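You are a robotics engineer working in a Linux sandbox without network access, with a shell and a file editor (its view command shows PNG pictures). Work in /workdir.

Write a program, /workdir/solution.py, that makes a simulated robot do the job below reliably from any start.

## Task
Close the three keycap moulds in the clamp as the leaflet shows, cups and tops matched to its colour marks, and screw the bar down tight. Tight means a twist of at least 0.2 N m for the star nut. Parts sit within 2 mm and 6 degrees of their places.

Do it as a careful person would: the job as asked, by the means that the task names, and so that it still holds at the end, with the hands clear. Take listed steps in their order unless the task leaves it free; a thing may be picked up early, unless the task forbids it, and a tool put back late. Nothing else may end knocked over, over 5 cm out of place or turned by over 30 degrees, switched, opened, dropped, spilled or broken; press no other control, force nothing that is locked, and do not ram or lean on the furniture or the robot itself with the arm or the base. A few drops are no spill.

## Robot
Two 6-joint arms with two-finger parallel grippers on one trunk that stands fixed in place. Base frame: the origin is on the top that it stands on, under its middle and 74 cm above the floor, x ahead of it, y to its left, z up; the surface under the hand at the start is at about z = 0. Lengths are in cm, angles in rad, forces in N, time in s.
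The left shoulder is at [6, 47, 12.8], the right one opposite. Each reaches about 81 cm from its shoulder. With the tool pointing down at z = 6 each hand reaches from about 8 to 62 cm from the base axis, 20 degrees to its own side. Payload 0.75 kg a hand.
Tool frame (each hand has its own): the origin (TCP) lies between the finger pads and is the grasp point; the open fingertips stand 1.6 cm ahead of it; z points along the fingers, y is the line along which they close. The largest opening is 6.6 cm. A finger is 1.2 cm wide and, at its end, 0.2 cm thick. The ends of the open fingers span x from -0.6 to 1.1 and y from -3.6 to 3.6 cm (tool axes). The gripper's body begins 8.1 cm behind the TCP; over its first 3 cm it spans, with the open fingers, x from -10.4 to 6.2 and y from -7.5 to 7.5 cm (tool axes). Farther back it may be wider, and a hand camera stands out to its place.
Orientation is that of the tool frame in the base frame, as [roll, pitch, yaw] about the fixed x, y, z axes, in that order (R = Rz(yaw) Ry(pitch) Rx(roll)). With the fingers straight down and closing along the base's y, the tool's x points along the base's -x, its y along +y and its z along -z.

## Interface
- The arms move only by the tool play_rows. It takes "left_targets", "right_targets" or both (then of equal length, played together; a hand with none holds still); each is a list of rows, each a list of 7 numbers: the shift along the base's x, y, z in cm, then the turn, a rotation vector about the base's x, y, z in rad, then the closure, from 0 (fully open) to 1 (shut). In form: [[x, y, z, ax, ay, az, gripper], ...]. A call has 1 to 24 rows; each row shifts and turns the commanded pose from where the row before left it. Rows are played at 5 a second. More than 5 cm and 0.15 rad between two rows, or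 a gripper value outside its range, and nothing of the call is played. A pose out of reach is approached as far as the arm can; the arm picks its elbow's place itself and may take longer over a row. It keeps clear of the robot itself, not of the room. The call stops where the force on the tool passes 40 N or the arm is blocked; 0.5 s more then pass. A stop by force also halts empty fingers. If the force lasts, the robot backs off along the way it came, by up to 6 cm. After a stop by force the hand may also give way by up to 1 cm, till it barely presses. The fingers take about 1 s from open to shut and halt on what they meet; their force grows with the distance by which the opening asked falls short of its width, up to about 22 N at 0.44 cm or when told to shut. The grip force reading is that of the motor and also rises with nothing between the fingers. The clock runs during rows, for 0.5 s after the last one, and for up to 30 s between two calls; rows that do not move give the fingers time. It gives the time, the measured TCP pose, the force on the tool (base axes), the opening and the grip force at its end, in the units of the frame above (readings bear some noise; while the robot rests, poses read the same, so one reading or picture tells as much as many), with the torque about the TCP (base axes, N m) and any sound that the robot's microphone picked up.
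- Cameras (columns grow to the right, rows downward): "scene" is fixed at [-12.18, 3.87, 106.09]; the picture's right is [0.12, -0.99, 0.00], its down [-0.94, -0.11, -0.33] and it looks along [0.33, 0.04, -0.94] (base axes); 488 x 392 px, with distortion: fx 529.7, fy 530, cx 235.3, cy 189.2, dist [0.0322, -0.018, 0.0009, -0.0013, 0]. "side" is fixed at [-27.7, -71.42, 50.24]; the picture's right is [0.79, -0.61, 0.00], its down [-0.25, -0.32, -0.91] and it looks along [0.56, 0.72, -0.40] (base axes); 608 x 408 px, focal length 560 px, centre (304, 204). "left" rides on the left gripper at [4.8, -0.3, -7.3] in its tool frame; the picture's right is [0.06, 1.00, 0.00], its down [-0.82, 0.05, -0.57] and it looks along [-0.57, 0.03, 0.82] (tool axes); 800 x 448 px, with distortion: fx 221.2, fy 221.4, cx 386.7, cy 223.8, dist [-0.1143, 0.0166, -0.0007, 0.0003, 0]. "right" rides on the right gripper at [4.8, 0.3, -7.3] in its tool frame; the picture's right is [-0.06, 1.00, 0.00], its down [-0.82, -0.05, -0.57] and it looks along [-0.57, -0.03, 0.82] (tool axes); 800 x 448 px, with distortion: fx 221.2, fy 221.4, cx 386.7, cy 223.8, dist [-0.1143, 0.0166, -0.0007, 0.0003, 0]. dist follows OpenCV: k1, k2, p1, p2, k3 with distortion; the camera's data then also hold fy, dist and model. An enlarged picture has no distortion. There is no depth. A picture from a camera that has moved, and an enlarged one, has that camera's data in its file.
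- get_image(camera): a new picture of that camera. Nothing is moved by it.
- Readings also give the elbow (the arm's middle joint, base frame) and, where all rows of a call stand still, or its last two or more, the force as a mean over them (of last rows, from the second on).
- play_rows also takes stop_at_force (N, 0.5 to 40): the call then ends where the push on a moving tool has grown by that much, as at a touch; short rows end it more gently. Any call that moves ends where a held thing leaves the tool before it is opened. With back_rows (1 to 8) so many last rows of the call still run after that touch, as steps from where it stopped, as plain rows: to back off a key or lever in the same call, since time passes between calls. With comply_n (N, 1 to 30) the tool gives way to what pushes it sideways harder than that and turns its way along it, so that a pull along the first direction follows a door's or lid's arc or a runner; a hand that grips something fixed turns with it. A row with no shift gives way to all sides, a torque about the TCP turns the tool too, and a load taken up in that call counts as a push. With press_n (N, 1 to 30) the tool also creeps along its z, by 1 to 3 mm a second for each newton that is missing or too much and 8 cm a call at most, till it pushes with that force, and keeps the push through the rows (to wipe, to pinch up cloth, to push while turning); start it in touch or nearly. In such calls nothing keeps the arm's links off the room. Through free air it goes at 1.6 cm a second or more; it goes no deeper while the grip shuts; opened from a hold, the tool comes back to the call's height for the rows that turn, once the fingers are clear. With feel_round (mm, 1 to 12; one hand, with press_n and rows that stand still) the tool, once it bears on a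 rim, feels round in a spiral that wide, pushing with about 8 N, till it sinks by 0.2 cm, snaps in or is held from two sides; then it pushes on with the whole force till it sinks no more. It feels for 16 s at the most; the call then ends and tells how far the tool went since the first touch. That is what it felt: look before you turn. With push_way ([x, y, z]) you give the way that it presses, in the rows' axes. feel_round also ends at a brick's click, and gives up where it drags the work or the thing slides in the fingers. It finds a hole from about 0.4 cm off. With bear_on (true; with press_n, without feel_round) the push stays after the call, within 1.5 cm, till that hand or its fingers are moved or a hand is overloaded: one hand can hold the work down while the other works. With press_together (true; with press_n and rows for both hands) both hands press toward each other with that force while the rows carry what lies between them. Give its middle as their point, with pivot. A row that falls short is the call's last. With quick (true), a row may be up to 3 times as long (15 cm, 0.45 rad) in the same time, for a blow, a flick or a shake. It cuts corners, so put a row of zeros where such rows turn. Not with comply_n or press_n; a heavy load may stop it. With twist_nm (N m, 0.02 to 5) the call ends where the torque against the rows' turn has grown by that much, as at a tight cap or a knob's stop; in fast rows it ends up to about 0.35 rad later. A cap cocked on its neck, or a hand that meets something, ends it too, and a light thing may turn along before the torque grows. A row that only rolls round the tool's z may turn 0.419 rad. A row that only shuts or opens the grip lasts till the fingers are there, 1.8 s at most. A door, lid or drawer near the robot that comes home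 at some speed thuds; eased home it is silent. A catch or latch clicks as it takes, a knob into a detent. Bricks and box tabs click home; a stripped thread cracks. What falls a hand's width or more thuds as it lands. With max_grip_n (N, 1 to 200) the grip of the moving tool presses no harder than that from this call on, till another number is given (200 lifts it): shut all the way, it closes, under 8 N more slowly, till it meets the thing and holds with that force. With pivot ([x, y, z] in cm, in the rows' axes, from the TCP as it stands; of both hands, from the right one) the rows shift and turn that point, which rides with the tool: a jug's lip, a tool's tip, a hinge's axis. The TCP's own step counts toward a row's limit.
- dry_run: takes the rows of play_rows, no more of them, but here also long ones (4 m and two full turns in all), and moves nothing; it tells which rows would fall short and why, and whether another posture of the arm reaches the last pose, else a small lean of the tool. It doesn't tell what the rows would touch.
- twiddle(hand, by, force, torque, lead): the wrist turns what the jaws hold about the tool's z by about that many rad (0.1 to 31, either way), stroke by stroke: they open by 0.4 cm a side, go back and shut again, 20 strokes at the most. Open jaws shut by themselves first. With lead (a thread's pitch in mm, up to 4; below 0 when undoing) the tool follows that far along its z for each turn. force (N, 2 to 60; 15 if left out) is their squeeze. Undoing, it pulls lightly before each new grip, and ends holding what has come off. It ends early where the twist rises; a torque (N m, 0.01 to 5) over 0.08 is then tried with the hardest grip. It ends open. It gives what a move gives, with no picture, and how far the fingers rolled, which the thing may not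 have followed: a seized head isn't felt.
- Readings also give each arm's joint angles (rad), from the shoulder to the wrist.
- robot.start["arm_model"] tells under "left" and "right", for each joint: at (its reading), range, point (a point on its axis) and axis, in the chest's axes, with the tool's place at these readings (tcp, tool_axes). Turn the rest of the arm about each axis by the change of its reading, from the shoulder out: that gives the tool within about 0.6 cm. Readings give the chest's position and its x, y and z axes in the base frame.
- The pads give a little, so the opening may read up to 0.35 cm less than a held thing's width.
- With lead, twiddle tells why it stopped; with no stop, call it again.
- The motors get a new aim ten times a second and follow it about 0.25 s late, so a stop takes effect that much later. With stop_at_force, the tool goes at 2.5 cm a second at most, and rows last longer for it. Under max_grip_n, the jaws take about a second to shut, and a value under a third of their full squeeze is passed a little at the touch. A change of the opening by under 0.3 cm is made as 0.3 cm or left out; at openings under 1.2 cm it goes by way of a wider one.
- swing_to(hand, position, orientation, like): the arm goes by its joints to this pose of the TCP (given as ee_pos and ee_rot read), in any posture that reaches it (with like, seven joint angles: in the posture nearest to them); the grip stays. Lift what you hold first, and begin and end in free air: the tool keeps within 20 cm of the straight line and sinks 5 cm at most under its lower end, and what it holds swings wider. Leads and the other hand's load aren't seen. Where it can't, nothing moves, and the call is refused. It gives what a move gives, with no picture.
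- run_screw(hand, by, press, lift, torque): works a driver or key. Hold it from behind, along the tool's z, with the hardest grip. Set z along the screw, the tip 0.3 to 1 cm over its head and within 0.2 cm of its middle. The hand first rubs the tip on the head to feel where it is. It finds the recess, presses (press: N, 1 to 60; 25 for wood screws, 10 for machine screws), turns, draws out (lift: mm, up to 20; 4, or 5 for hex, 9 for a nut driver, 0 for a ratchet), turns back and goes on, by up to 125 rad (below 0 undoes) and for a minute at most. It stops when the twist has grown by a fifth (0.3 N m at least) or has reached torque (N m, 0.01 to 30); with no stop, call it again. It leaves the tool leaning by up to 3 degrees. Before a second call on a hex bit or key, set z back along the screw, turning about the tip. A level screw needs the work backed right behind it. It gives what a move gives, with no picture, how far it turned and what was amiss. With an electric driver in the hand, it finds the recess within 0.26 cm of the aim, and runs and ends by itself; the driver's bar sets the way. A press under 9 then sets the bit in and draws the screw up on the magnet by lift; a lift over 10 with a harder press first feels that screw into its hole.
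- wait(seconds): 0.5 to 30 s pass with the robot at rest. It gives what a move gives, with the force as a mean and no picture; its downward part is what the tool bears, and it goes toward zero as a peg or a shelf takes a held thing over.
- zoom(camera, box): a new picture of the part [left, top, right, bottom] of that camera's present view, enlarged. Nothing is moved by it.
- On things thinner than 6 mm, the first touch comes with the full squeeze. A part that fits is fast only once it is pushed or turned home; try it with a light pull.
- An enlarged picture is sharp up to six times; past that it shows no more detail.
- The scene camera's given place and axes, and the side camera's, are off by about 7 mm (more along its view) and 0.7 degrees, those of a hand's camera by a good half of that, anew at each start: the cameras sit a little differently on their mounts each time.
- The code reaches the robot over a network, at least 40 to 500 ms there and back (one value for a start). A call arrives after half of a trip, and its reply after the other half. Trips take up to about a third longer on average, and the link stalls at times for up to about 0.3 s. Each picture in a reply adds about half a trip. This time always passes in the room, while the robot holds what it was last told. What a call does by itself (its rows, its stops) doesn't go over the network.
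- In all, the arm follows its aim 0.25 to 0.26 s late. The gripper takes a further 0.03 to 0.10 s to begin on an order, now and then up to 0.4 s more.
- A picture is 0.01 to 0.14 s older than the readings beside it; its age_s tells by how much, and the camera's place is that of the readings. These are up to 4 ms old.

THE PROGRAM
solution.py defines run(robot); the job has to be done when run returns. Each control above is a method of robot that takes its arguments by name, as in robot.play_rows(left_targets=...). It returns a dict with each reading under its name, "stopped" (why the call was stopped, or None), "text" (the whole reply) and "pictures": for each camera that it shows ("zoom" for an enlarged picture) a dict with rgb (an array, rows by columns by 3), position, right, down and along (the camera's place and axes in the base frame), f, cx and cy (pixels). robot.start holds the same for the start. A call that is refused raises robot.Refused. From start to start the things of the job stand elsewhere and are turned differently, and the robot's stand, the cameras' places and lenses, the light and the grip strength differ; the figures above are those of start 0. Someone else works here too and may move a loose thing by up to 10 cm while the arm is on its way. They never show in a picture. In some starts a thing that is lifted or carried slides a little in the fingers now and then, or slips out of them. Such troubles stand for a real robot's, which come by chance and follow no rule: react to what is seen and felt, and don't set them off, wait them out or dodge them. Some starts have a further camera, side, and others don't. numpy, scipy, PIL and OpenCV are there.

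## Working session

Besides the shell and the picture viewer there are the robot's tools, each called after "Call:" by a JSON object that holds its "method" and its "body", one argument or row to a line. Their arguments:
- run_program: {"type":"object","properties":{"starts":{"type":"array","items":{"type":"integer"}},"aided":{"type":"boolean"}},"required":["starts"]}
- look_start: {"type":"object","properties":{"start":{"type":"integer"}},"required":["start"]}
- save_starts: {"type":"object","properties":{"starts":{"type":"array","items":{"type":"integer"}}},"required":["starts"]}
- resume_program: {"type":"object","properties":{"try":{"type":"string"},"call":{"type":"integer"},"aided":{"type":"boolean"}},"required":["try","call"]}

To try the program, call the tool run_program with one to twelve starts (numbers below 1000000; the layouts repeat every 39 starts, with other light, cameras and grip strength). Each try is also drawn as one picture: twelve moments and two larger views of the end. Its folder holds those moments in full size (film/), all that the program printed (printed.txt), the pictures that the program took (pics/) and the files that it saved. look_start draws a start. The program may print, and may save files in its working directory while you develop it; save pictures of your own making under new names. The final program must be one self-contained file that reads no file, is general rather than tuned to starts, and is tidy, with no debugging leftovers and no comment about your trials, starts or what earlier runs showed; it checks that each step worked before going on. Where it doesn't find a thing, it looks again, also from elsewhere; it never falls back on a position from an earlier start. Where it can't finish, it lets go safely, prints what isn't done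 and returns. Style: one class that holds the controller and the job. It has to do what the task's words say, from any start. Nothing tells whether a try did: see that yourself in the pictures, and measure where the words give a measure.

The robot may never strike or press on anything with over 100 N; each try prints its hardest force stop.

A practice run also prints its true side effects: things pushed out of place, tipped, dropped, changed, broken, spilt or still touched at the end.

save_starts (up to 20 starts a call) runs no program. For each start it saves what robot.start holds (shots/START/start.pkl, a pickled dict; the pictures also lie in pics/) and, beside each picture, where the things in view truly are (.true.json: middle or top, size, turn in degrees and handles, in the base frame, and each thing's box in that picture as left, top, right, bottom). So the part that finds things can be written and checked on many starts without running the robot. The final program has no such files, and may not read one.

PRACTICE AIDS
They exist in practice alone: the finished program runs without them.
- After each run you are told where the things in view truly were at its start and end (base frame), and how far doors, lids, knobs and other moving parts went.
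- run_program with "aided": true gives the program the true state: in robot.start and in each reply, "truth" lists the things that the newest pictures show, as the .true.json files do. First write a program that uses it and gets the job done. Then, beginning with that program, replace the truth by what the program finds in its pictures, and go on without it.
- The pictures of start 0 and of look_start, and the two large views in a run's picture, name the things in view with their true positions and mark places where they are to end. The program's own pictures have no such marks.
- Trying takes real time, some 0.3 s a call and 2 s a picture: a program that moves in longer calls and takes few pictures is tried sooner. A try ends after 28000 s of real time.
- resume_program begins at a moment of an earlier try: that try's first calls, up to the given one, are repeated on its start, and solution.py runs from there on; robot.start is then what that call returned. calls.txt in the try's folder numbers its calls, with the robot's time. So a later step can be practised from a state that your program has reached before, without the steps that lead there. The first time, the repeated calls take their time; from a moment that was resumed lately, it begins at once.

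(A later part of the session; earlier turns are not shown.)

```bash
cd /workdir && cat src/c_pictures* src/d_finding* src/f_survey*
```

```text
# ---------------------------------------------------------------- laying shapes onto pictures

def camera_of(picture):
    axes = np.array([picture['right'], picture['down'], picture['along']]).T
    return pose(picture['position'], Rotation.from_matrix(axes).as_matrix())


def view_of(picture):
    """A picture without distortion, with its camera's pose and the solids that stand in the way."""
    rgb = np.asarray(picture['rgb'], np.float32)
    return Record(rgb=rgb, tone=np.log(cv2.GaussianBlur(rgb, (0, 0), 0.8) + 20), f=picture['f'],
                  centre=np.array([picture['cx'], picture['cy']]) - 0.5, camera=camera_of(picture), solids=[])


def project(view, points):
    local = carry(inverse(view.camera), points)
    depth = np.maximum(local[..., 2:], 0.05)
    return view.f * local[..., :2] / depth + view.centre, depth[..., 0]


def in_sight(view, points):
    pixels, depth = project(view, points)
    keep = (depth > 1) & (pixels > 3).all(axis=1) & (pixels < np.array(view.rgb.shape[1::-1]) - 4).all(axis=1)
    for planes in view.solids:
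        keep[keep] = ~hidden_by(planes, view.camera[:3, 3], points[keep])
    return keep


def edges_in(view, form, place):
    """The shape's visible edge points in a view: in the shape's frame, their pixels and normals."""
    eye = carry(inverse(place), view.camera[:3, 3])
    edges = edges_from(form, eye)
    edges = edges[in_sight(view, carry(place, edges[:, :3]))]
    edges = edges[~hides(form, eye, edges[:, :3])]
    pixels, depth = project(view, carry(place, edges[:, :3]))
    way = project(view, carry(place, edges[:, :3] + 0.01 * edges[:, 3:]))[0] - pixels
    keep = np.linalg.norm(way, axis=1) * depth / view.f > 0.003
    return edges[keep, :3], pixels[keep], unit(way[keep])[:, ::-1] * [1, -1]


def steps_across(view, pixels, normals, reach):
    """Where the colour steps along each normal: the offsets (px) and the strengths (0 where none)."""
    offsets = np.arange(-reach - 1, reach + 2)
    line = pixels[:, None] + offsets[:, None] * normals[:, None]
    profile = 0
    for side in (-2, 0, 2):
        at = (line + side * normals[:, None, ::-1] * [1, -1]).astype(np.float32)
        profile = profile + cv2.remap(view.tone, at, None, cv2.INTER_LINEAR, borderMode=cv2.BORDER_REPLICATE) / 3
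    slope = np.linalg.norm(profile[:, 2:] - profile[:, :-2], axis=2)
    before, here, after = slope[:, :-2], slope[:, 1:-1], slope[:, 2:]
    peak = (here >= before) & (here > after)
    shift = 0.5 * (before - after) / np.minimum(before - 2 * here + after, -1e-6)
    return offsets[2:-2] + np.where(peak, shift, 0), np.where(peak, here ** 2 / (here ** 2 + 0.05 ** 2), 0)


def pick_steps(offsets, strengths, expected, width):
    score = strengths * np.exp(-0.5 * ((offsets - expected[:, None]) / width) ** 2)
    rows, best = np.arange(len(score)), score.argmax(axis=1)
    return offsets[rows, best], strengths[rows, best], score[rows, best]


def fit(views, form, place, slack, trust):
    """Moves the shape, from up to slack cm off, onto the pictures' edges. trust: the spread of the given pose."""
    axes = np.kron(np.eye(2), place[:3, :3])
    start, prior = place, axes @ np.diag(1 / np.square(trust)) @ axes.T
    normal, quality, count = prior, 0.0, 0
    for stage in (1.0, 0.6, 0.35, 0.2, 0.0, 0.0):
        found = []
        for view in views:
            points, pixels, normals = edges_in(view, form, place)
            if len(points) > 3:
                scale = view.f / np.median(project(view, carry(place, points))[1])
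                width = max(stage * slack * scale, 1.3)
                found.append((view, points, pixels, normals, width,
                              *steps_across(view, pixels, normals, int(2 * width) + 3)))
        if not found:
            return Record(place=start, quality=0.0, count=0, spread=np.array(trust))
        for _ in range(4):
            normal, pull, scores = prior.copy(), prior @ difference(start, place), []
            for view, points, pixels, normals, width, offsets, strengths in found:
                world = carry(place, points)
                now, depth = project(view, world)
                expected = ((now - pixels) * normals).sum(axis=1)
                offset, strength, score = pick_steps(offsets, strengths, expected, width)
                miss = offset - expected
                weight = strength / (1 + (miss / (0.6 * width)) ** 2) ** 2 / (2.0 * width) ** 2
                tip = -((now - view.centre) * normals).sum(axis=1)
                slope = np.c_[view.f * normals, tip] / depth[:, None] @ view.camera[:3, :3].T
                rows = np.hstack([slope, np.cross(world - place[:3, 3], slope)])
                normal += rows.T @ (rows * weight[:, None])
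                pull += rows.T @ (weight * miss)
                scores.append(score)
            place = advanced(place, np.linalg.solve(normal, pull))
            quality, count = np.concatenate(scores).mean(), sum(map(len, scores))
    return Record(place=place, quality=quality, count=count, spread=np.sqrt(np.diag(np.linalg.inv(normal))))


def edge_maps(tone, shrink):
    """How well the picture, made smaller, shows an edge in each of twelve directions."""
    small = cv2.resize(tone, None, fx=shrink, fy=shrink, interpolation=cv2.INTER_AREA)
    small = cv2.GaussianBlur(small, (0, 0), 0.7)
    dx, dy = (cv2.Sobel(small, cv2.CV_32F, i, 1 - i) / 4 for i in (1, 0))
    xx, xy, yy = (dx * dx).sum(axis=2), (dx * dy).sum(axis=2), (dy * dy).sum(axis=2)
    total = xx + yy + 0.06 ** 2
    maps = []
    for angle in np.arange(12) * np.pi / 12:
        agree = ((xx - yy) * np.cos(2 * angle) + 2 * xy * np.sin(2 * angle)) / total
        agree = np.maximum(agree, 0) ** 2 * (0.6 + 0.4 * total / (total + 0.25 ** 2))
        maps.append(cv2.GaussianBlur(agree.astype(np.float32), (0, 0), 0.8))
    return maps


def sweep(view, form, places, reach, detail=12.0, keep=3, least=20):
    """Tries each of the poses, shifted at its height by up to reach cm; gives the best few."""
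    trials = [(place, *edges_in(view, form, place)) for place in places]
    trials = [(place, carry(place, points.mean(axis=0)), pixels, normals)
              for place, points, pixels, normals in trials if len(points) >= least]
    if not trials:
        return []
    scale = view.f / project(view, trials[0][1])[1]
    shrink = min(1.0, detail / scale)
    span = int(reach * scale * shrink) + 1
    pixels = np.vstack([trial[2] for trial in trials])
    low = np.maximum(pixels.min(axis=0) - (span + 4) / shrink, 0).astype(int)
    high = (pixels.max(axis=0) + (span + 4) / shrink).astype(int)
    maps = [np.pad(each, span) for each in edge_maps(view.tone[low[1]:high[1], low[0]:high[0]], shrink)]
    limit = np.array(maps[0].shape[::-1]) - 2 * span - 1
    results, eye = [], view.camera[:3, 3]
    for place, middle, pixels, normals in trials:
        cells = np.clip(np.rint((pixels - low + 0.5) * shrink - 0.5), 0, limit).astype(int)
        bins = np.rint(np.arctan2(normals[:, 1], normals[:, 0]) * 12 / np.pi).astype(int) % 12
        marks = np.unique(np.c_[cells, bins], axis=0)
        total = sum(maps[k][v:v + 2 * span + 1, u:u + 2 * span + 1] for u, v, k in marks) / len(marks)
        v, u = np.unravel_index(total.argmax(), total.shape)
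        ray = middle - eye + view.camera[:3, :2] @ (np.array([u, v]) - span) / shrink * project(view, middle)[1] / view.f
        results.append((total[v, u], pose(eye + ray * (middle - eye)[2] / ray[2] - middle) @ place))
    results.sort(key=lambda result: -result[0])
    return [place for _, place in results[:keep]]


def slid(view, form, place, reach):
    """The pose, moved along its own x to where the picture shows its edges best."""
    points, _, normals = edges_in(view, form, place)

    def support(shift):
        pixels = project(view, carry(place, points + (shift, 0, 0)))[0]
        return pick_steps(*steps_across(view, pixels, normals, 3), np.zeros(len(points)), 1.3)[2].sum()

    return place @ pose((max(np.arange(-reach, reach, 0.04), key=support), 0, 0))


def best_of(fits):
    return max(fits, key=lambda each: each.quality)


def search(view, form, places, reach, trust, keep=3):
    """The best fit of the shape within reach of any of the poses, of which the first is the likeliest."""
    starts = sweep(view, form, places, reach, keep=keep)
    if reach > 1:
        starts = sweep(view, form, [raised(start, height) for start in starts for height in (0, -0.5, 0.5)], 1, keep=keep)
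    found = best_of(fit([view], form, place, 0.2, trust) for place in [places[0], *starts])
    if found.count and form.edges[:, 0].max() > 10:
        found = best_of([found, fit([view], form, slid(view, form, found.place, reach + 0.6), 0.1, trust)])
    return found

# ---------------------------------------------------------------- finding things on the table

def stitched(pictures):
    """One picture out of enlarged ones from the same place."""
    f = np.median([picture['f'] for picture in pictures])
    corners = np.vstack([(np.array([[0, 0], p['rgb'].shape[1::-1]]) - [p['cx'], p['cy']]) * f / p['f'] for p in pictures])
    origin, size = corners.min(axis=0), np.ptp(corners, axis=0).astype(int)
    total, weights = 0, 1e-15
    for picture in pictures:
        scale = f / picture['f']
        shift = -origin - (np.array([picture['cx'], picture['cy']]) - 0.5) * scale - 0.5
        height, width = picture['rgb'].shape[:2]
        weight = np.outer(np.bartlett(height + 2)[1:-1], np.bartlett(width + 2)[1:-1])[..., None] ** 2
        layer = np.dstack([picture['rgb'] * weight, weight]).astype(np.float32)
        layer = cv2.warpAffine(layer, np.c_[scale * np.eye(2), shift], tuple(map(int, size)))
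        total, weights = total + layer[..., :3], weights + layer[..., 3:]
    return dict(pictures[0], rgb=total / weights, f=f, cx=-origin[0], cy=-origin[1])


def spots_of(view, sort, area, number):
    """The likeliest upright poses of a sort of thing in an area (x from, x to, y from, y to) of the table."""
    detail = 3.0 if sort.radius > 5 else 6.0
    span = int(sort.radius * detail) + 2
    x, y = (np.arange(2 * int(low * detail) - 2 * span, 2 * int(high * detail) + 2 * span) / (2 * detail)
            for low, high in (area[:2], area[2:]))
    grid = np.dstack([*np.meshgrid(x, y), np.full((len(y), len(x)), sort.face)])
    pixels = project(view, grid)[0].astype(np.float32)
    maps = edge_maps(cv2.remap(view.tone, pixels, None, cv2.INTER_LINEAR, borderMode=cv2.BORDER_REPLICATE), 0.5)
    edges = sort.form.edges[(abs(sort.form.edges[:, 2] - sort.face) < 0.01) & (abs(sort.form.edges[:, 5]) < 0.1)]
    height, width = np.array(maps[0].shape) - 2 * span
    best, yaws = np.zeros((2, height, width), np.float32)
    for yaw in np.arange(0, sort.period, 1.5 / (sort.radius * detail)):
        cells = np.rint(carry(upright(yaw=yaw), edges[:, :3])[:, :2] * detail).astype(int) + span
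        bins = np.rint((np.arctan2(edges[:, 4], edges[:, 3]) + yaw) * 12 / np.pi + 6).astype(int) % 12
        marks = np.unique(np.c_[cells, bins], axis=0)
        total = sum(maps[k][v:v + height, u:u + width] for u, v, k in marks) / len(marks)
        yaws[total > best] = yaw
        best = np.maximum(best, total)
    places = []
    for _ in range(number):
        v, u = np.unravel_index(best.argmax(), best.shape)
        places.append(upright(x[2 * (u + span)] + 0.25 / detail, y[2 * (v + span)] + 0.25 / detail, 0, yaws[v, u]))
        cv2.circle(best, (int(u), int(v)), int(2.2 * detail), 0, -1)
    return places


def colour_at(view, points):
    """The brightness and the two tints, all as logarithms, of the view at these points."""
    pixels = project(view, points)[0].astype(np.float32)
    tones = cv2.remap(view.tone, pixels[None], None, cv2.INTER_LINEAR, borderMode=cv2.BORDER_REPLICATE)[0]
    red, green, blue = np.median(tones, axis=0)
    return np.array([(red + green + blue) / 3, red - green, blue - green])


def colour_of(view, sort, place):
    x, y, z = sort.patch
    return colour_at(view, carry(place, list(product((x, -x), (y, -y), [z]))))


def turned_copies(sort, place, span):
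    """The pose, turned about its own upright by up to span either way."""
    step = 0.25 / sort.radius
    count = int(min(span, sort.period / 2) / step + 0.5)
    return [place @ upright(yaw=step * k) for k in sorted(range(-count, count + 1), key=abs)]


def found_in(view, sort, form, area):
    """The fits of a sort of thing in an area of the table, the best first."""
    fits = []
    for spot in spots_of(view, sort, area, {'core': 36, 'clamp': 3, 'bar': 6}.get(sort.name, 14)):
        places = turned_copies(sort, spot, 1.0 if sort.name == 'core' else 0.0)
        fits.append(search(view, form, places, 1.0, (1, 1, 0.5, 0.025, 0.025, 0.2), keep=2))
    return sorted((each for each in fits if each.quality > 0.68), key=lambda each: -each.quality)


def leaflet_in(view):
    """The leaflet that stands behind the work, facing the robot."""
    places = [upright(x, y, 0, yaw) for x in (42, 34, 50) for y in range(-24, 49, 12)
              for yaw in np.radians(np.arange(-114, -65, 3))]
    starts = sweep(view, LEAFLET, places, 7, detail=2.0, keep=5, least=120)
    fits = [fit([view], LEAFLET, place, 0.8, (2, 2, 0.5, 0.02, 0.02, 0.1)) for place in starts]
    return best_of(fits).place if fits and best_of(fits).quality > 0.5 else None

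    def level(self, arm, view, place):
        """Takes the error of the readings from a thing that stands on the table. Gives the thing's true pose."""
        tool = self.tool(arm, view.read)
        relative = inverse(tool) @ place
        correction = np.r_[0, 0, 0, np.cross(place[:3, 2], (0, 0, 1))]
        correction[2] = -(advanced(tool, correction) @ relative)[2, 3]
        arm.error += self.arm_axes(arm).T @ correction
        place = self.tool(arm, view.read) @ relative
        return upright(*place[:3, 3], yaw_of(place))

    def put(self, thing, place):
        """Notes a new place of a thing, and of what sits on it."""
        for part in self.parts:
            if part.seated and part.bearer is thing:
                self.put(part, place @ inverse(thing.place) @ part.place)
        thing.place, thing.lost = place, False

    def stacked(self):
        return [part for part in (*self.cups, *self.tops, self.bar) if part.seated]

    def stack(self):
        """The shape of the clamp with the larger parts that are seated on it."""
        return stack_of(tuple((part.sort.name, part.x + part.bearer.x, part.sort.seat + part.bearer.sort.seat)
                              for part in self.stacked()))

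    def sight(self, arm, thing, view, reach, span=0.0, trust=LEVEL):
        """Finds a thing on the table, up to reach cm and span rad from where it was. Tells whether it is there."""
        form, within = (self.stack(), self.stacked()) if thing is self.clamp else (thing.sort.form, [])
        self.screen(arm, view, thing, within)
        found = search(view, form, turned_copies(thing.sort, thing.place, span), reach, trust)
        self.note('sight', view, thing, found, colour_of(view, thing.sort, found.place), thing.tint)
        if found.quality < 0.6 or found.count < 60 or tilt_of(found.place) > 0.15:
            return False
        self.put(thing, self.level(arm, view, found.place))
        return True

    # ------------------------------------------------------------ searching

    def scene_view(self, area, detail=13):
        """The scene camera's picture of an area of the table, enlarged piece by piece."""
        whole = view_of(self.scene)
        whole.camera[:3, 3] += self.scene_shift
        grid = [(x, y, 0) for x in np.linspace(*area[:2], 15) for y in np.linspace(*area[2:], 27)]
        pixels, depth = project(whole, grid)
        size = np.array(whole.rgb.shape[1::-1], float)
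        pixels = np.clip(pixels, 0, size)
        piece = size * min(whole.f / np.median(depth) / detail, 1)
        first = np.minimum(pixels.min(axis=0), size - piece)
        last = np.maximum(pixels.max(axis=0) - piece, first)
        counts = np.ceil((last - first) / (piece - 4)).astype(int) + 1
        pictures = []
        for corner in product(*(np.linspace(a, b, n) for a, b, n in zip(first, last, counts))):
            if ((pixels >= corner) & (pixels <= corner + piece)).all(axis=1).any():
                box = [*map(float, corner), *map(float, corner + piece)]
                pictures.append(self.robot.zoom(camera='scene', box=box)['pictures']['zoom'])
        view = view_of(stitched(pictures))
        view.camera[:3, 3] += self.scene_shift
        return view

    def has_colour(self, thing, view, place):
        brightness, *tint = colour_of(view, thing.sort, place)
        if thing.sort.name in ('core', 'nut') and (brightness > 5.0) != (thing.sort.name == 'core'):
            return False
        nearest = min(length(tint - other.tint) for other in self.parts if other.sort is thing.sort)
        return length(tint - thing.tint) <= min(nearest, 0.4)

    def could_be(self, part, view, place):
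        """Whether what was found has the part's colour and stands where no other thing is."""
        for other in self.lying([part]):
            centre = carry(inverse(other.place), place[:3, 3])
            if distance_to(other.sort.form.solids[0], np.array([[*centre[:2], 0.4]]))[0] < 0.8:
                return False
        if part.sort.name == 'top' and fit([view], SHAPES['cup'], place, 0.5, LEVEL).quality > 0.72:
            return False
        return self.has_colour(part, view, place)

    def discover_clamp(self, view, area):
        for found in found_in(view, self.clamp.sort, self.stack(), area)[:1]:
            self.note('discover', view, self.clamp, found)
            yaw = yaw_of(found.place)
            if self.clamp.place is not None:
                yaw = yaw_of(self.clamp.place) + wrap(yaw - yaw_of(self.clamp.place), np.pi)
            else:
                for cup, top in zip(self.cups, self.tops):
                    patch = list(product((cup.x - 0.6, cup.x + 0.6), (-1, 0, 1), [0.8]))
                    cup.tint = top.tint = colour_at(view, carry(found.place, patch))[1:]
            self.put(self.clamp, upright(*found.place[:2, 3], 0, yaw))

    def discover(self, view, area):
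        """Takes from the view the places of the things that are missing."""
        if self.clamp.lost:
            self.discover_clamp(view, area)
        for sort in SORTS.values():
            missing = [part for part in self.parts if part.sort is sort and part.lost and not self.clamp.lost]
            for found in found_in(view, sort, sort.form, area) if missing else []:
                for part in missing:
                    if part.lost and self.could_be(part, view, found.place):
                        self.put(part, upright(*found.place[:2, 3], 0, yaw_of(found.place)))
                        self.note('discovered', sort.name, None, None, part.place[:2, 3], found.quality)

    def survey(self):
        for arm in self.arms:
            self.park(arm)
        view = self.scene_view(TABLE)
        self.discover(view, TABLE)
        leaflet = leaflet_in(view)
        if leaflet is not None:
            self.leaflet = upright(*leaflet[:2, 3], 0, yaw_of(leaflet))
            self.note('leaflet', six(self.leaflet))

    def look_out(self, arm, point, yaw):
        """Takes the hand to where its camera sees a point of the table. Tells whether there is such a place."""
        points, back = self.obstacles(), unit(arm.shoulder[:2] - point[:2])
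        for distance, height in product(range(3, 22, 3), (18, 24)):
            tool = upright(*point[:2] + distance * back, height, yaw) @ DOWN
            if self.strain(arm, tool, WIDEST, points, 0) < 1.5:
                self.make_way(arm)
                self.travel(arm, tool)
                return True
        return False

    def find(self, thing):
        """Looks for a missing thing: with the scene camera, then from place to place with the hands' cameras."""
        if thing.lost:
            self.survey()
        spots = [np.array(spot, float) for spot in product((10, 26, 42), (-36, -12, 12, 36))]
        if thing.place is not None:
            spots = sorted([thing.place[:2, 3], *spots], key=lambda spot: length(spot - thing.place[:2, 3]))
        for x, y in spots:
            arm = self.arms[int(y < 0)]
            if thing.lost and self.look_out(arm, np.array([x, y]), heading(arm.shoulder, (x, y))):
                area = (x - 13, x + 13, y - 15, y + 15)
                self.discover(self.look(arm, list(product(area[:2], area[2:], [0]))), area)
        if thing.lost:
            raise LookupError(f'a {thing.sort.name} is nowhere to be seen')

    def anchor(self, arm):
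        """Lays the arm's frame and the scene camera's together, by the clamp, which both see."""
        self.find(self.clamp)
        before = self.clamp.place
        if not self.look_out(arm, before[:2, 3], wrap(yaw_of(before) + np.pi / 2, np.pi)):
            return
        view = self.look(arm, self.surroundings(self.clamp, 4))
        if not self.sight(arm, self.clamp, view, 3.5, 0.2):
            self.clamp.lost = True
            raise RuntimeError('the clamp is not where it was')
        arm.error[5] -= wrap(yaw_of(self.clamp.place) - yaw_of(before))
        self.clamp.place = upright(*self.clamp.place[:3, 3], yaw_of(before))
        self.sight(arm, self.clamp, view, 1.0)
        shift = self.clamp.place[:3, 3] - before[:3, 3]
        self.note('anchor', arm.name, shift, None, arm.error)
        self.scene_shift += shift
        for part in self.lying([self.clamp]):
            part.place = pose(shift) @ part.place
        if self.leaflet is not None:
            self.leaflet = pose(shift) @ self.leaflet
```

```bash
cd /workdir && cat src/g_plan* src/h_parts*; cat dev/devtail.py dev/full.py dev/x14.py dev/lg.sh dev/ed.py
```

```text
    # ------------------------------------------------------------ choosing a hand and a grip

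    def strain(self, arm, tool, opening, points, hover=6.0):
        """What speaks against this pose of a hand and the way down to it; infinite where it cannot be taken."""
        far = max(stretch(arm.shoulder, raised(tool, height)) for height in (0, hover))
        if far > 59.3 or abs(roll(arm.shoulder, tool)) > ROLL_LIMIT:
            return np.inf
        fingers, body = self.room(arm, tool, finger_solids(opening), points)
        body = min(body, self.room(arm, raised(tool, hover), finger_solids(opening), points)[1])
        if fingers < 0.1 or body < 0.5:
            return np.inf
        return (max(far - 55, 0) ** 2 * 0.3 + 3 * max(1.0 - fingers, 0) ** 2 + max(3 - body, 0) ** 2
                + 0.1 * abs(roll(arm.shoulder, tool)))

    def grips(self, arm, part, place, points, any_way=False):
        """The ways in which an arm can take a part that lies at a place, the best first."""
        sort, options = part.sort, []
        turns = np.arange(0, 2 * np.pi - 0.01, sort.period)
        quarters = range(len(sort.widths)) if any_way else [0]
        for angle, quarter, lean in product(turns, quarters, LEANS if any_way else [0]):
            grip = grip_on(sort, quarter, lean)
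            grip.tool = upright(yaw=angle) @ grip.tool
            strain, grip.opening = min((self.strain(arm, place @ grip.tool, opening, points) + extra, opening)
                                       for extra, opening in ((0, grip.opening), (0.7, grip.width + 0.8)))
            grip.cost = strain + 5 * abs(lean)
            options.append(grip)
        return sorted((grip for grip in options if grip.cost < np.inf), key=lambda grip: grip.cost)

    def seat_of(self, part):
        return part.bearer.place @ upright(x=part.x, z=part.sort.seat)

    def seating(self, arm, part):
        """The cost and the pose of the better way for an arm to hold a part at its seat."""
        points = self.obstacles([self.clamp, *(other for other in self.parts if other.seated or other is part)])
        tools = [self.seat_of(part) @ upright(yaw=angle) @ grip_on(part.sort).tool for angle in (0, np.pi)]
        return min(((self.strain(arm, tool, WIDEST, points, part.sort.entry + 2), tool) for tool in tools),
                   key=lambda option: option[0])

    def direct_plan(self, part):
        points, best = self.obstacles([part]), Record(cost=np.inf)
        for arm in self.arms:
            cost, tool = self.seating(arm, part)
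            for grip in self.grips(arm, part, part.place, points)[:1] if cost < best.cost else []:
                if cost + grip.cost < best.cost:
                    best = Record(cost=cost + grip.cost, arm=arm, grip=grip, tool=tool, spot=None)
        return best

    def free_spots(self, arm, part, points):
        """Free places on the table that an arm reaches, with their costs, the best first."""
        low, solid, spots = points[points[:, 2] < 8] * [1, 1, 0] + [0, 0, 0.3], part.sort.form.solids[0], []
        for x, y, yaw in product(range(10, 42, 2), range(-30, 31, 2), np.arange(0, part.sort.period - 0.01, np.pi / 6)):
            far, spot = stretch(arm.shoulder, upright(x, y, 6) @ DOWN), upright(x, y, 0, yaw)
            if far < 57.5:
                near = low[abs(low[:, :2] - (x, y)).max(axis=1) < 17]
                free = distance_to(solid, carry(inverse(spot), near)).min(initial=9)
                if free > 1.2:
                    spots.append((max(3.5 - free, 0) ** 2 + 0.3 * max(far - 55, 0) ** 2
                                  + 0.03 * length(spot[:2, 3] - part.place[:2, 3]), spot))
        return sorted(spots, key=lambda option: option[0])

    def relay_plan(self, part):
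        """A way to lay the part where it can be taken to its seat."""
        points, best = self.obstacles([part]), Record(cost=np.inf)
        seats = [self.seating(arm, part)[0] for arm in self.arms]
        taker = self.arms[int(np.argmin(seats))]
        takes = [(arm, self.grips(arm, part, part.place, points, any_way=True)[:6]) for arm in self.arms]
        for cost, spot in self.free_spots(taker, part, points):
            if cost + min((grips[0].cost for _, grips in takes if grips), default=np.inf) >= best.cost - 0.5:
                break
            for (arm, grips), angle in product(takes, np.arange(0, 2 * np.pi - 0.01, part.sort.period)):
                for grip in grips:
                    tool = spot @ upright(yaw=angle) @ grip.tool
                    if cost + grip.cost < best.cost and stretch(arm.shoulder, tool) < 59:
                        total = cost + grip.cost + self.strain(arm, tool, grip.opening, points, 3)
                        if total < best.cost:
                            total += min((each.cost for each in self.grips(taker, part, spot, points)), default=np.inf)
                        if total < best.cost:
                            best = Record(cost=total, arm=arm, grip=grip, tool=tool, spot=spot)
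        best.cost += min(seats)
        return best

    def plan(self, part):
        direct = self.direct_plan(part)
        if direct.cost < 6:
            return direct
        relay = self.relay_plan(part)
        return relay if relay.cost + 3 < direct.cost else direct

    def share_out(self, parts):
        """Gives each of several like parts the seat that it is most easily brought to."""
        places = [part.place for part in parts]

        def total(order):
            for part, place in zip(parts, order):
                part.place = place
            return sum(min(self.direct_plan(part).cost, 20) for part in parts)

        total(min(permutations(places), key=total))

    # ------------------------------------------------------------ taking a part

    def holds(self, arm):
        return 0.6 * arm.plan.grip.width < self.gap(arm) < 1.45 * arm.plan.grip.width

    def held_form(self, arm):
        """The shape of what the hand holds; cups and tops give in the grip."""
        sort, grip = arm.load.sort, arm.plan.grip
        share = min((self.gap(arm) + 0.08) / grip.width, 1) if sort.name in ('cup', 'top') else 1
        return squeezed(sort.form, (share, 1, 1) if grip.quarter else (1, share, 1))

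    def look_at_seat(self, arm, part, *more):
        seat = self.seat_of(part)
        return self.look(arm, np.vstack([carry(seat, list(product((-4, 4), (-4, 4), (-seat[2, 3], 1.5)))), *more]))

    def sight_on_clamp(self, arm, part, reach):
        """Finds a part that stands on the clamp, in its seat or not. Tells whether it is there."""
        view = self.look_at_seat(arm, part, self.surroundings(part, reach))
        self.sight(arm, self.clamp, view, reach, 0.02, LEVEL if reach > 1 else NEAR)
        places = [part.place, self.seat_of(part) @ upright(yaw=self.turns_off_seat(part, part.place))]
        found = search(self.screen(arm, view, part), part.sort.form, places, reach, LOOSE)
        self.note('on clamp', view, part, found, 'REL', self.rel(part, found.place))
        if found.quality < 0.55:
            return False
        self.put(part, found.place)
        return True

    def locate(self, arm, part, reach, span=0.0):
        """Finds a part near where it was, or notes that it is lost."""
        if part.place[2, 3] > 0.5:
            part.lost = not self.sight_on_clamp(arm, part, reach)
        else:
            view = self.look(arm, self.surroundings(part, reach + 0.4))
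            part.lost = not (self.sight(arm, part, view, reach, span)
                             and self.has_colour(part, self.screen(arm, view, part), part.place))
        if part.lost:
            raise RuntimeError(f'the {part.sort.name} is not where it was')

    def pick(self, part, plan):
        arm, grip = plan.arm, plan.grip
        self.make_way(arm)
        self.travel(arm, raised(part.place @ grip.tool, 6))
        self.set_gap(arm, WIDEST)
        self.locate(arm, part, 2.5, 0.2)
        self.set_gap(arm, grip.opening)
        self.steer(arm, raised(part.place @ grip.tool, part.sort.height - part.sort.tips + 0.9), 0.2, 0.3, 0.02)
        self.locate(arm, part, 0.7)
        goal = part.place @ grip.tool
        self.steer(arm, raised(goal, part.sort.height - part.sort.tips + 0.4), 0.15, 0.6, 0.02, tries=3)
        self.steer(arm, raised(goal, 0.4), 0.12, 0.3, 0.02, tries=3)
        self.steer(arm, goal, 0.1, 0.1, 0.02, tries=4)
        self.note('at grip', self.err(arm, goal), self.force(arm))
        self.set_gap(arm, 0)
        self.note('gap', self.gap(arm), self.reading[f'{arm.name}_finger_force'])
        arm.load, arm.plan, arm.hold, part.seated = part, plan, inverse(self.tool(arm)) @ part.place, False
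        self.rise(arm, 3)
        self.check_hold(arm, self.look(arm, self.surroundings(part, 0.8, self.tool(arm) @ arm.hold)))

    def check_hold(self, arm, view):
        """Measures how the part sits between the fingers."""
        part, tool = arm.load, self.tool(arm, view.read)
        views, form, held = [self.screen(arm, view, part)], self.held_form(arm), tool @ arm.hold
        if part is self.bar:
            end = min(STUDS, key=lambda x: carry(arm.hold, (x, 0, 0))[0])
            views.append(self.screen(arm, self.look(arm, carry(held, [(end - 2, -2, 1), (end + 2, 2, 1)])), part))
            found = fit(views, form, held, 0.5, BAR_IN_HAND)
        else:
            found = search(view, form, [held], 0.5, LOOSE)
        if found.quality < 0.7:
            swung = [tool @ pose((0, 0, depth), turn((0, angle, 0))) @ arm.hold
                     for angle in np.arange(-0.6, 0.7, 0.1) for depth in (-0.3, 0.3, 0.9)]
            found = best_of([found, search(view, form, swung, 1.0, LOOSE)])
        self.note('hold', view, part, found, np.round(difference(inverse(tool) @ found.place, arm.hold) * [10, 10, 10, 57, 57, 57], 1))
        if found.quality < 0.5:
            raise RuntimeError(f'the {part.sort.name} cannot be made out between the fingers')
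        arm.hold = inverse(tool) @ found.place

    # ------------------------------------------------------------ setting it down

    def sink(self, arm, height):
        """Goes straight down through the air, and notes what the force reads on that way."""
        self.nudge(arm, np.r_[0, 0, -height, 0, 0, 0])
        arm.free = min(self.reading[f'{arm.name}_wrist_force'][2], 5)

    def lower(self, arm, goal, beyond=0.3):
        """Lowers the tool in short steps, kept over the goal, till it is borne. Gives its height over the goal."""
        error, stalls = difference(goal, self.tool(arm)), 0
        while error[2] < beyond - 0.05 and stalls < 3 and not self.borne(arm):
            before = error[2]
            drop = min(beyond - error[2], 0.4 if length(error[:2]) < 0.12 else 0.2)
            stopped = self.nudge(arm, np.r_[error[:2] * 0.7, -drop, error[3:] * 0.5])
            error = difference(goal, self.tool(arm))
            stalls = 3 if stopped else stalls + 1 if error[2] - before < 0.06 else 0
            self.note('lower', self.err(arm, goal), self.force(arm))
        return -error[2]

    def let_go(self, arm):
        part = arm.load
        self.relax(arm)
        part.place, arm.load = self.tool(arm) @ arm.hold, None
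        self.set_gap(arm, arm.plan.grip.width + 0.8)
        self.rise(arm, 3.5)

    def lay_down(self, arm, spot):
        """Lays the held part on the table; spot is the pose that it is to have there."""
        part = arm.load
        self.travel(arm, raised(spot @ inverse(arm.hold), 2.2))
        self.check_hold(arm, self.look(arm, self.surroundings(part, 0.8, self.tool(arm) @ arm.hold)))
        goal = spot @ inverse(arm.hold)
        self.steer(arm, raised(goal, 2.0), 0.3, 0.3, 0.02, tries=2)
        self.sink(arm, 0.8)
        self.lower(arm, goal, 1.0)
        self.let_go(arm)
        part.place = upright(*part.place[:2, 3], 0, yaw_of(part.place))

    def turns_off_seat(self, part, place):
        """The turn from the seat to the nearest pose in which the part fits there as well."""
        yaw = wrap(yaw_of(place) - yaw_of(self.seat_of(part)))
        return yaw if part.sort.name == 'nut' else yaw - wrap(yaw, part.sort.period)

    def seating_pose(self, arm):
        """The pose of the tool that puts the held part into its seat."""
        part = arm.load
        return self.seat_of(part) @ upright(yaw=self.turns_off_seat(part, self.tool(arm) @ arm.hold)) @ inverse(arm.hold)

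    def aim(self, arm, *search_options):
        """Looks at the held part and its seat. Tells whether the clamp was seen."""
        part, bearer = arm.load, arm.load.bearer
        view = self.look_at_seat(arm, part, self.surroundings(part, 0.4, self.tool(arm) @ arm.hold))
        self.check_hold(arm, view)
        if not self.sight(arm, self.clamp, view, *search_options):
            return False
        if part is not self.bar:
            found = fit([self.screen(arm, view, bearer)], bearer.sort.form, bearer.place, 0.15, IN_PLACE)
            self.note('bearer', view, bearer, found, six(inverse(bearer.place) @ found.place))
            self.put(bearer, found.place)
        return True

    def aim_from_above(self, arm, trust):
        """The bar hides the studs from the hand's camera: the scene camera tells how it lies over them."""
        corners, held = self.surroundings(self.clamp, 0.5)[:, :2], self.tool(arm) @ arm.hold
        view = self.scene_view(np.c_[corners.min(axis=0), corners.max(axis=0) + (2, 0)].ravel(), 25)
        hand = placed(finger_solids(self.gap(arm)) + HAND_BODY, self.tool(arm), 0.5)
        view.solids = hand + placed(self.bar.sort.form.solids, held, 0.3)
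        clamp = search(view, self.stack(), turned_copies(self.clamp.sort, self.clamp.place, 0.06), 2.0, FROM_ABOVE)
        self.note('above', view, self.clamp, clamp)
        view.solids, view.camera = hand, self.clamp.place @ inverse(clamp.place) @ view.camera
        bar = fit([view], self.bar.sort.form, slid(view, self.bar.sort.form, held, 1.0), 0.3, trust)
        self.note('above', view, self.bar, bar, six(inverse(held) @ bar.place))
        if min(clamp.quality, bar.quality) > 0.5:
            arm.hold = inverse(self.tool(arm)) @ bar.place

    def hover(self, arm):
        """Brings the part to just above its seat, by way of a place from which the seat can be seen."""
        part, above = arm.load, arm.load.sort.entry + 1.7
        tool = self.seating(arm, part)[1]
        for aside in PEEKS.get(part.sort.name, ((0, 0, -1), (-1, 0, -5))):
            self.travel(arm, raised(tool, above) @ pose(aside))
            if self.aim(arm, 2.0, 0.04):
                self.steer(arm, raised(self.seating_pose(arm), above), 0.25, 0.25, 0.02, tries=2)
                self.sink(arm, 0.8)
                return
        self.clamp.lost = True
        raise RuntimeError('the clamp is not where it was')

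    def insert(self, arm):
        """Lowers the hovering part into its seat, with a few tries. Tells whether it went in."""
        part, entry = arm.load, arm.load.sort.entry
        for attempt in range(4):
            if part is not self.bar or attempt == 0:
                self.aim(arm, 0.4, 0.0, KNOWN)
                if part is self.bar:
                    self.aim_from_above(arm, BAR_IN_AIR)
            goal = self.seating_pose(arm)
            self.steer(arm, raised(goal, entry + (0.6 if part is self.bar else 0.45)), 0.07, 0.15, 0.006, tries=10)
            self.note('hovering', attempt, None, None, self.err(arm, goal), self.force(arm), arm.free)
            left = self.lower(arm, goal, 0.8 if part is self.bar else 0.3)
            if left < 0.4 * entry:
                return True
            if part is self.bar and left > entry - 0.6:
                arm.hold = inverse(self.tool(arm)) @ raised(self.tool(arm) @ arm.hold, entry - left)
                self.aim_from_above(arm, BAR_ON_STUDS)
            self.relax(arm)
            self.nudge(arm, np.r_[0, 0, max(entry + 0.9 - left, 0.9), 0, 0, 0])
        self.rise(arm, 2)
        return False

    def sits(self, part):
        """Whether the part, as last seen, is in its seat."""
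        error = difference(part.place, self.seat_of(part) @ upright(yaw=self.turns_off_seat(part, part.place)))
        return length(error[:2]) < 0.25 and error[2] < 0.18 and length(error[3:]) < 0.1

    def attempt(self, part):
        """Takes a part one step on its way: to where it is better taken, or into its seat."""
        self.find(self.clamp)
        self.find(part)
        arm = next((arm for arm in self.arms if arm.load is part), None)
        if arm is None:
            plan = self.plan(part)
            self.note('PLAN', part.sort.name, None, None, plan.cost, plan.cost < np.inf and (plan.arm.name, plan.grip.lean, plan.spot is not None))
            if plan.cost == np.inf:
                part.lost = True
                raise RuntimeError(f'neither hand can get at the {part.sort.name}')
            self.pick(part, plan)
            arm = plan.arm
        if arm.plan.spot is not None:
            return self.lay_down(arm, arm.plan.tool @ inverse(arm.plan.grip.tool))
        if self.seating(arm, part)[0] == np.inf:
            return self.put_aside(arm)
        self.checkpoint(f'held{part.sort.name}{self.robot.n}'); self.note
        self.hover(arm)
        if not self.insert(arm):
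            return self.put_aside(arm)
        self.let_go(arm)
        self.set_gap(arm, WIDEST)
        if part is self.bar:
            part.place, part.seated = self.seat_of(part), True
        else:
            self.locate(arm, part, 0.5)
            part.seated = self.sits(part)

    def put_aside(self, arm):
        """Lays the held part on a free piece of the table."""
        part, points = arm.load, self.obstacles()
        for _, spot in self.free_spots(arm, part, points):
            for angle in np.arange(0, 2 * np.pi - 0.01, part.sort.period):
                turned = spot @ upright(yaw=angle)
                if self.strain(arm, turned @ arm.plan.grip.tool, arm.plan.grip.opening, points, 3) < 3:
                    return self.lay_down(arm, turned)
        raise LookupError(f'there is no room to lay the {part.sort.name} down')

    def recover(self):
        """After a mishap: notes what the hands have lost, and takes them up out of the work."""
        for arm in self.arms:
            if arm.load and not self.holds(arm):
                arm.load.place, arm.load.lost, arm.load = upright(*self.tool(arm)[:2, 3]), True, None
            if self.tool(arm)[2, 3] < 11:
                if not arm.load and arm.closure == 1:
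                    self.set_gap(arm, self.gap(arm) + 1)
                self.rise(arm, 12 - self.tool(arm)[2, 3])

    def persist(self, step, done, what, tries=10):
        """Repeats a step, through mishaps, till it is done."""
        for _ in range(tries):
            try:
                step()
            except RuntimeError as mishap:
                print(f'Trying again: {mishap}.')
                self.note('MISHAP', mishap)
                self.recover()
            if done():
                return
        raise LookupError(f'{what} did not succeed in {tries} tries')


# ================================================================ development only
import pickle, time, sys, os
np.set_printoptions(precision=3, suppress=True, linewidth=200)
def _overlay(view, items, r=10):
    im=np.ascontiguousarray(view.rgb.astype(np.uint8)[...,::-1])
    for form,place in items:
        pts,px,nm=edges_in(view,form,place)
        if len(px)==0: continue
        off,st=steps_across(view,px,nm,5)
        o,s,sc=pick_steps(off,st,np.zeros(len(px)),1.3)
        for p,q in zip(px,sc):
            cv2.circle(im,tuple(np.rint(p*8).astype(int)),r,(0,255,0) if q>0.4 else (0,0,255),-1,cv2.LINE_AA,3)
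    return im
KEEP=False
class Counter:
    def __init__(s,robot): s.r=robot; s.n=0; s.start=robot.start; s.Refused=robot.Refused
    def __getattr__(s,k):
        f=getattr(s.r,k)
        def g(**kw):
            s.n+=1; return f(**kw)
        return g
def six(M): return np.r_[M[:3,3],np.degrees(turn_of(M))].round(2)
class Dev(MouldCloser):
    def log(s,*a):
        with open('log.txt','a') as f: print(f'[{s.robot.n} t={s.reading["time"]:.0f}]',*a,file=f)
    def note(s,tag,view=None,thing=None,found=None,*more):
        if not hasattr(found,'quality'): return s.log(tag,*[x for x in (view,thing,found,*more) if x is not None])
        s.k=getattr(s,'k',0)+1
        s.log(f'#{s.k}',tag,thing.sort.name,six(found.place),f'q={found.quality:.2f} n={found.count}',(found.spread*[10,10,10,57,57,57]).round(2),*more)
        os.makedirs('ov',exist_ok=True)
        if KEEP or found.quality<0.6: pickle.dump(dict(jpg=cv2.imencode('.jpg',view.rgb.astype(np.uint8),[1,97])[1],f=view.f,centre=view.centre,camera=view.camera,solids=view.solids,name=thing.sort.name,stack=tuple((p.sort.name,p.x+p.bearer.x,p.sort.seat+p.bearer.sort.seat) for p in s.stacked()),found=found.place,place=thing.place),open(f'ov/{s.k:03d}_{tag}_{thing.sort.name}.pkl','wb'))
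        cv2.imwrite(f'ov/{s.k:03d}_{tag}_{thing.sort.name}.jpg',_overlay(view,[(s.stack() if thing is s.clamp and tag!='bearer' else next((s.held_form(a) for a in s.arms if a.load is thing),thing.sort.form),found.place)]))
    def checkpoint(s,name):
        d={k:v for k,v in s.__dict__.items() if k!='robot'}
        pickle.dump(d,open(f'ck_{name}.pkl','wb')); s.log('checkpoint',name)
    @classmethod
    def restore(cls,robot,path):
        s=cls.__new__(cls); s.__dict__.update(pickle.load(open(path,'rb'))); s.robot=robot
        for t in [s.clamp,*s.parts]: t.sort=SORTS[t.sort.name]
        if 'left_ee_pos' in robot.start: s.reading=robot.start
        return s
    def force(s,arm): return np.r_[s.reading[f'{arm.name}_wrist_force'],s.reading[f'{arm.name}_ft_torque']]
    def err(s,arm,goal): return (difference(goal,s.tool(arm))*[10,10,10,57.3,57.3,57.3]).round(1)
    def rel(s,part,place): return six(inverse(s.seat_of(part)@upright(yaw=s.turns_off_seat(part,place)))@place)
def run(robot):
    s=Dev(Counter(robot)); s.run(); s.log('END')
KEEP=True
def run(robot):
    s=Dev.restore(Counter(robot),'/workdir/runs/030_start2/ck_top569.pkl'); s.robot.n=569
    s.share_out(s.nuts)
    for part in [s.bar,*s.nuts]:
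        s.persist(lambda: s.attempt(part), lambda: part.seated, 'x',4); s.log('SEATED')
    for nut in s.nuts: s.screw(nut)
    s.checkpoint('down')
#!/bin/bash
# lg.sh run [from-pattern] : compact log
sed -n "/${2:-.}/,\$p" /workdir/runs/$1/log.txt | sed -E 's/ +/ /g; s/ t=[0-9]+//; s/\[ /[/g; s/ \]/]/g; s/(#[0-9]+ sight .* n=[0-9]+ \[[^]]*\]).*/\1/' | grep -v checkpoint | cut -c1-${W:-170}
def sub(f,a,b):
    f='/workdir/src/'+f; s=open(f).read(); assert s.count(a)==1,(f,s.count(a),a); open(f,'w').write(s.replace(a,b))
def between(f,a,b,new):
    f='/workdir/src/'+f; s=open(f).read(); i=s.index(a); j=s.index(b,i) if b else len(s); open(f,'w').write(s[:i]+new+s[j:])
```

```bash
cd /workdir && ls runs | tail -20; ls runs/032_start2; grep checkpoint runs/032_start2/log.txt; dev/lg.sh 032_start2 SCREW | tail -75; tail -3 runs/032_start2/calls.txt | cut -c1-300
```

```text
020_start0
021_start0
021_start1
021_start2
021_start3
022_start0
023_start0
024_start0
025_start0
026_start0
027_start0
028_start0
029_start0
029_start2
030_start0
030_start1
030_start2
030_start3
031_start2
032_start2
calls.txt
ck_down.pkl
ck_heldbar592.pkl
ck_heldnut641.pkl
ck_heldnut684.pkl
film
film.png
log.txt
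ov
pics
printed.txt
solution.py
[592 t=867] checkpoint heldbar592
[641 t=934] checkpoint heldnut641
[684 t=995] checkpoint heldnut684
[838 t=1275] checkpoint down
[712] SCREW right 2.6 -2.6
[720] #153 sight clamp [24.91 -0.32 0.07 0.08 -0.63 90.82] q=0.77 n=420 [0.2 0.19 0.43 0.3 0.18 0.14]
[720] #154 nut nut [24.96 -10.63 6.02 0.24 0.07 90.36] q=0.84 n=194 [0.29 0.25 0.63 0.79 0.77 0.93] REL [-0.03 0.02 -0.08 0.19 -0.11 0.]
[722] #155 sight clamp [24.85 -0.42 0. -0.08 -0.07 90.84] q=0.76 n=418 [0.21 0.17 0.43 0.28 0.21 0.14]
[722] #156 nut nut [24.94 -10.64 6.04 0.17 0.15 90.32] q=0.84 n=191 [0.31 0.23 0.57 0.81 0.76 0.95] REL [-0.02 0.04 -0.06 0.2 -0.02 0.]
[729] shut [-1.7 -1.1 -1.5 -0.3 -0.3 -0.] 2.69 [0.9 3.9 0.1 -0.09 0. -0.03]
[730] spun -2.5912121555499774 2.69 [1.9 5.3 0.2 0.08 -0.11 0.08] [-0.022 0.155 0.072]
[733] #157 sight clamp [24.77 -0.46 0.03 0.19 0.13 90.61] q=0.83 n=429 [0.19 0.15 0.39 0.26 0.19 0.14]
[733] #158 nut nut [24.85 -10.68 5.98 0.03 -0. 92.96] q=0.83 n=191 [0.35 0.22 0.53 0.79 0.76 1.01] REL [-0.01 0.06 -0.12 0.02 -0.02 -0.]
[737] shut [0.4 -0.2 1.2 0.1 -0.3 0.] 2.69 [-1.2 -0.5 0.8 0.05 -0.04 0.02]
[738] spun -2.5894931690981684 2.69 [1.1 2.7 7.7 -0.07 0.2 0.13] [0.064 -0.047 -0.22]
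[741] #159 sight clamp [24.79 -0.45 0. 0.11 -0.03 90.59] q=0.81 n=419 [0.19 0.16 0.37 0.25 0.2 0.14]
[741] #160 nut nut [24.85 -10.67 5.93 0.05 0.02 96.49] q=0.81 n=186 [0.34 0.22 0.48 0.76 0.77 1.02] REL [-0.01 0.05 -0.17 0.04 -0.02 -0.]
[747] shut [-0.1 -0.6 1.3 0.3 -0.2 0.] 2.67 [-2.4 -2.5 0.9 -0.24 -0.22 -0.03]
[748] spun -2.5932318543519854 2.67 [-1.8 -1.8 3.7 -0.04 0.13 0.1] [0.078 0.074 -0.206]
[751] #161 sight clamp [24.81 -0.47 -0.01 0.01 0.09 90.66] q=0.82 n=387 [0.2 0.17 0.4 0.27 0.2 0.15]
[751] #162 nut nut [24.87 -10.68 5.83 -0.1 -0.02 100.98] q=0.81 n=187 [0.36 0.24 0.51 0.78 0.79 1.04] REL [-0. 0.07 -0.27 -0.07 0.06 -0.]
[758] shut [0.8 -0.6 1.5 0.6 -0.2 -0.4] 2.65 [-0.6 -2.6 2.5 -0.07 -0.19 -0.05]
[759] spun -2.59400244917798 2.62 [0.1 -1.4 7.9 -0.17 0.16 0.1] [0.073 -0.044 -0.22]
[762] #163 sight clamp [24.8 -0.44 0.02 -0. 0.01 90.61] q=0.78 n=386 [0.2 0.18 0.41 0.27 0.2 0.15]
[762] #164 nut nut [24.86 -10.66 5.75 0.08 -0.02 105.45] q=0.80 n=191 [0.33 0.24 0.5 0.77 0.81 1.03] REL [-0. 0.05 -0.35 0.02 -0.07 0.]
[769] shut [1.2 0.2 2.8 0.5 -0.2 -0.5] 2.62 [-1. -2.9 -0.4 0.13 -0.06 -0.05]
[770] spun -2.585764996624755 2.62 [0. 0.8 5.2 -0.11 0.26 0.04] [-0.198 -0.131 -0.338]
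[773] #165 sight clamp [24.67 -0.52 0. -0.08 -0.07 89.74] q=0.81 n=409 [0.19 0.16 0.38 0.27 0.21 0.14]
[773] #166 nut nut [24.57 -10.73 5.67 0.17 -0.17 108.7] q=0.82 n=190 [0.34 0.24 0.51 0.77 0.77 1.06] REL [0. 0.04 -0.44 -0.04 -0.2 -0.]
[774] SCREW left 2.6 -2.6
[781] #167 sight clamp [24.52 -0.15 0.03 0.73 0.6 89.17] q=0.74 n=217 [0.26 0.29 0.71 0.4 0.17 0.19]
[781] #168 nut nut [24.82 10.1 6.01 0.44 -0.02 30.19] q=0.78 n=191 [0.18 0.31 0.56 0.7 0.84 0.88] REL [0.02 0.05 -0.08 0.42 -0.13 0.]
[783] #169 sight clamp [24.68 -0.19 -0.05 0.27 -0.27 89.28] q=0.77 n=159 [0.31 0.26 0.67 0.34 0.16 0.22]
[783] #170 nut nut [24.81 10.04 6.03 -0.18 0.09 30.09] q=0.78 n=191 [0.15 0.22 0.42 0.59 0.74 0.74] REL [0.05 0.08 -0.07 -0.15 0.13 -0.]
[790] shut [-0.5 0.2 0.4 -0. -0.2 0.3] 2.69 [-0.4 -0.3 0.2 -0.04 -0.08 0.04]
[791] spun -2.60098398567499 2.67 [3. -4.8 -0.5 0.25 0.03 0.03] [0.025 -0.022 -0.069]
[794] #171 sight clamp [24.71 -0.24 0.01 0.03 0.01 89.29] q=0.76 n=168 [0.29 0.26 0.62 0.33 0.16 0.2]
[794] #172 nut nut [24.84 10.05 5.96 -0.24 0.09 33.46] q=0.78 n=191 [0.15 0.24 0.37 0.6 0.72 0.76] REL [0.05 0.08 -0.14 -0.2 0.15 -0.]
[801] shut [-0.1 1. -0.4 -0.1 -0.1 0.1] 2.65 [-3.1 2.9 1. 0.02 0.03 -0.11]
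[802] spun -2.597099377252607 2.62 [-3.6 3. 0.2 0.4 0.02 0.07] [0.093 -0.1 -0.087]
[805] #173 sight clamp [24.68 -0.21 -0.02 0.09 -0.01 89.28] q=0.78 n=174 [0.3 0.29 0.62 0.37 0.16 0.21]
[805] #174 nut nut [24.81 10.07 5.88 -0.24 0.11 39.03] q=0.81 n=191 [0.15 0.25 0.37 0.6 0.73 0.76] REL [0.05 0.08 -0.22 -0.19 0.19 0.]
[812] shut [-0.4 0.4 0.5 -0.1 0.2 -0.1] 2.6 [-0.1 -0.4 0.6 0.01 0.01 -0.08]
[813] spun -2.592847270411503 2.6 [-1.6 0.7 0.1 0.01 0.06 0.1] [0.053 -0.064 -0.135]
[816] #175 sight clamp [24.72 -0.26 0.01 0.02 0.01 89.22] q=0.76 n=163 [0.32 0.28 0.65 0.37 0.16 0.23]
[816] #176 nut nut [24.85 10.04 5.8 -0.25 0.2 42.57] q=0.79 n=191 [0.15 0.24 0.37 0.6 0.75 0.77] REL [0.06 0.08 -0.3 -0.16 0.27 -0.]
[823] shut [-0.4 -0.4 0.2 -0. -0.2 -0.2] 2.6 [-2.5 2.8 -0.1 0.12 0.12 -0.06]
[824] spun -2.5944466227462755 2.6 [-2.7 4.7 1.9 0.27 -0.12 0.08] [-0.02 0.012 -0.112]
[827] #177 sight clamp [24.7 -0.24 -0.01 0.01 0.03 89.3] q=0.78 n=169 [0.3 0.29 0.64 0.37 0.16 0.21]
[827] #178 nut nut [24.81 10.06 5.72 -0.29 0.15 44.45] q=0.82 n=191 [0.15 0.25 0.37 0.61 0.73 0.78] REL [0.06 0.08 -0.38 -0.21 0.24 -0.]
[833] shut [-0.5 0. -0.6 0.4 -0.1 -0.6] 2.62 [-1.3 1.5 0.9 0.13 0.11 -0.05]
[834] spun -2.592713254478566 2.6 [-2. 2.1 0.7 0.23 0.02 0.09] [0.035 -0.041 -0.027]
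[837] #179 sight clamp [24.73 -0.24 0. -0.07 -0.04 89.32] q=0.78 n=167 [0.3 0.28 0.64 0.37 0.16 0.21]
[837] #180 nut nut [24.84 10.06 5.63 -0.34 0.1 45.1] q=0.81 n=192 [0.15 0.24 0.37 0.6 0.72 0.75] REL [0.06 0.08 -0.47 -0.27 0.22 0.]
836 1272.5 s play_rows
837 1272.9 s zoom
838 1275.2 s play_rows
```

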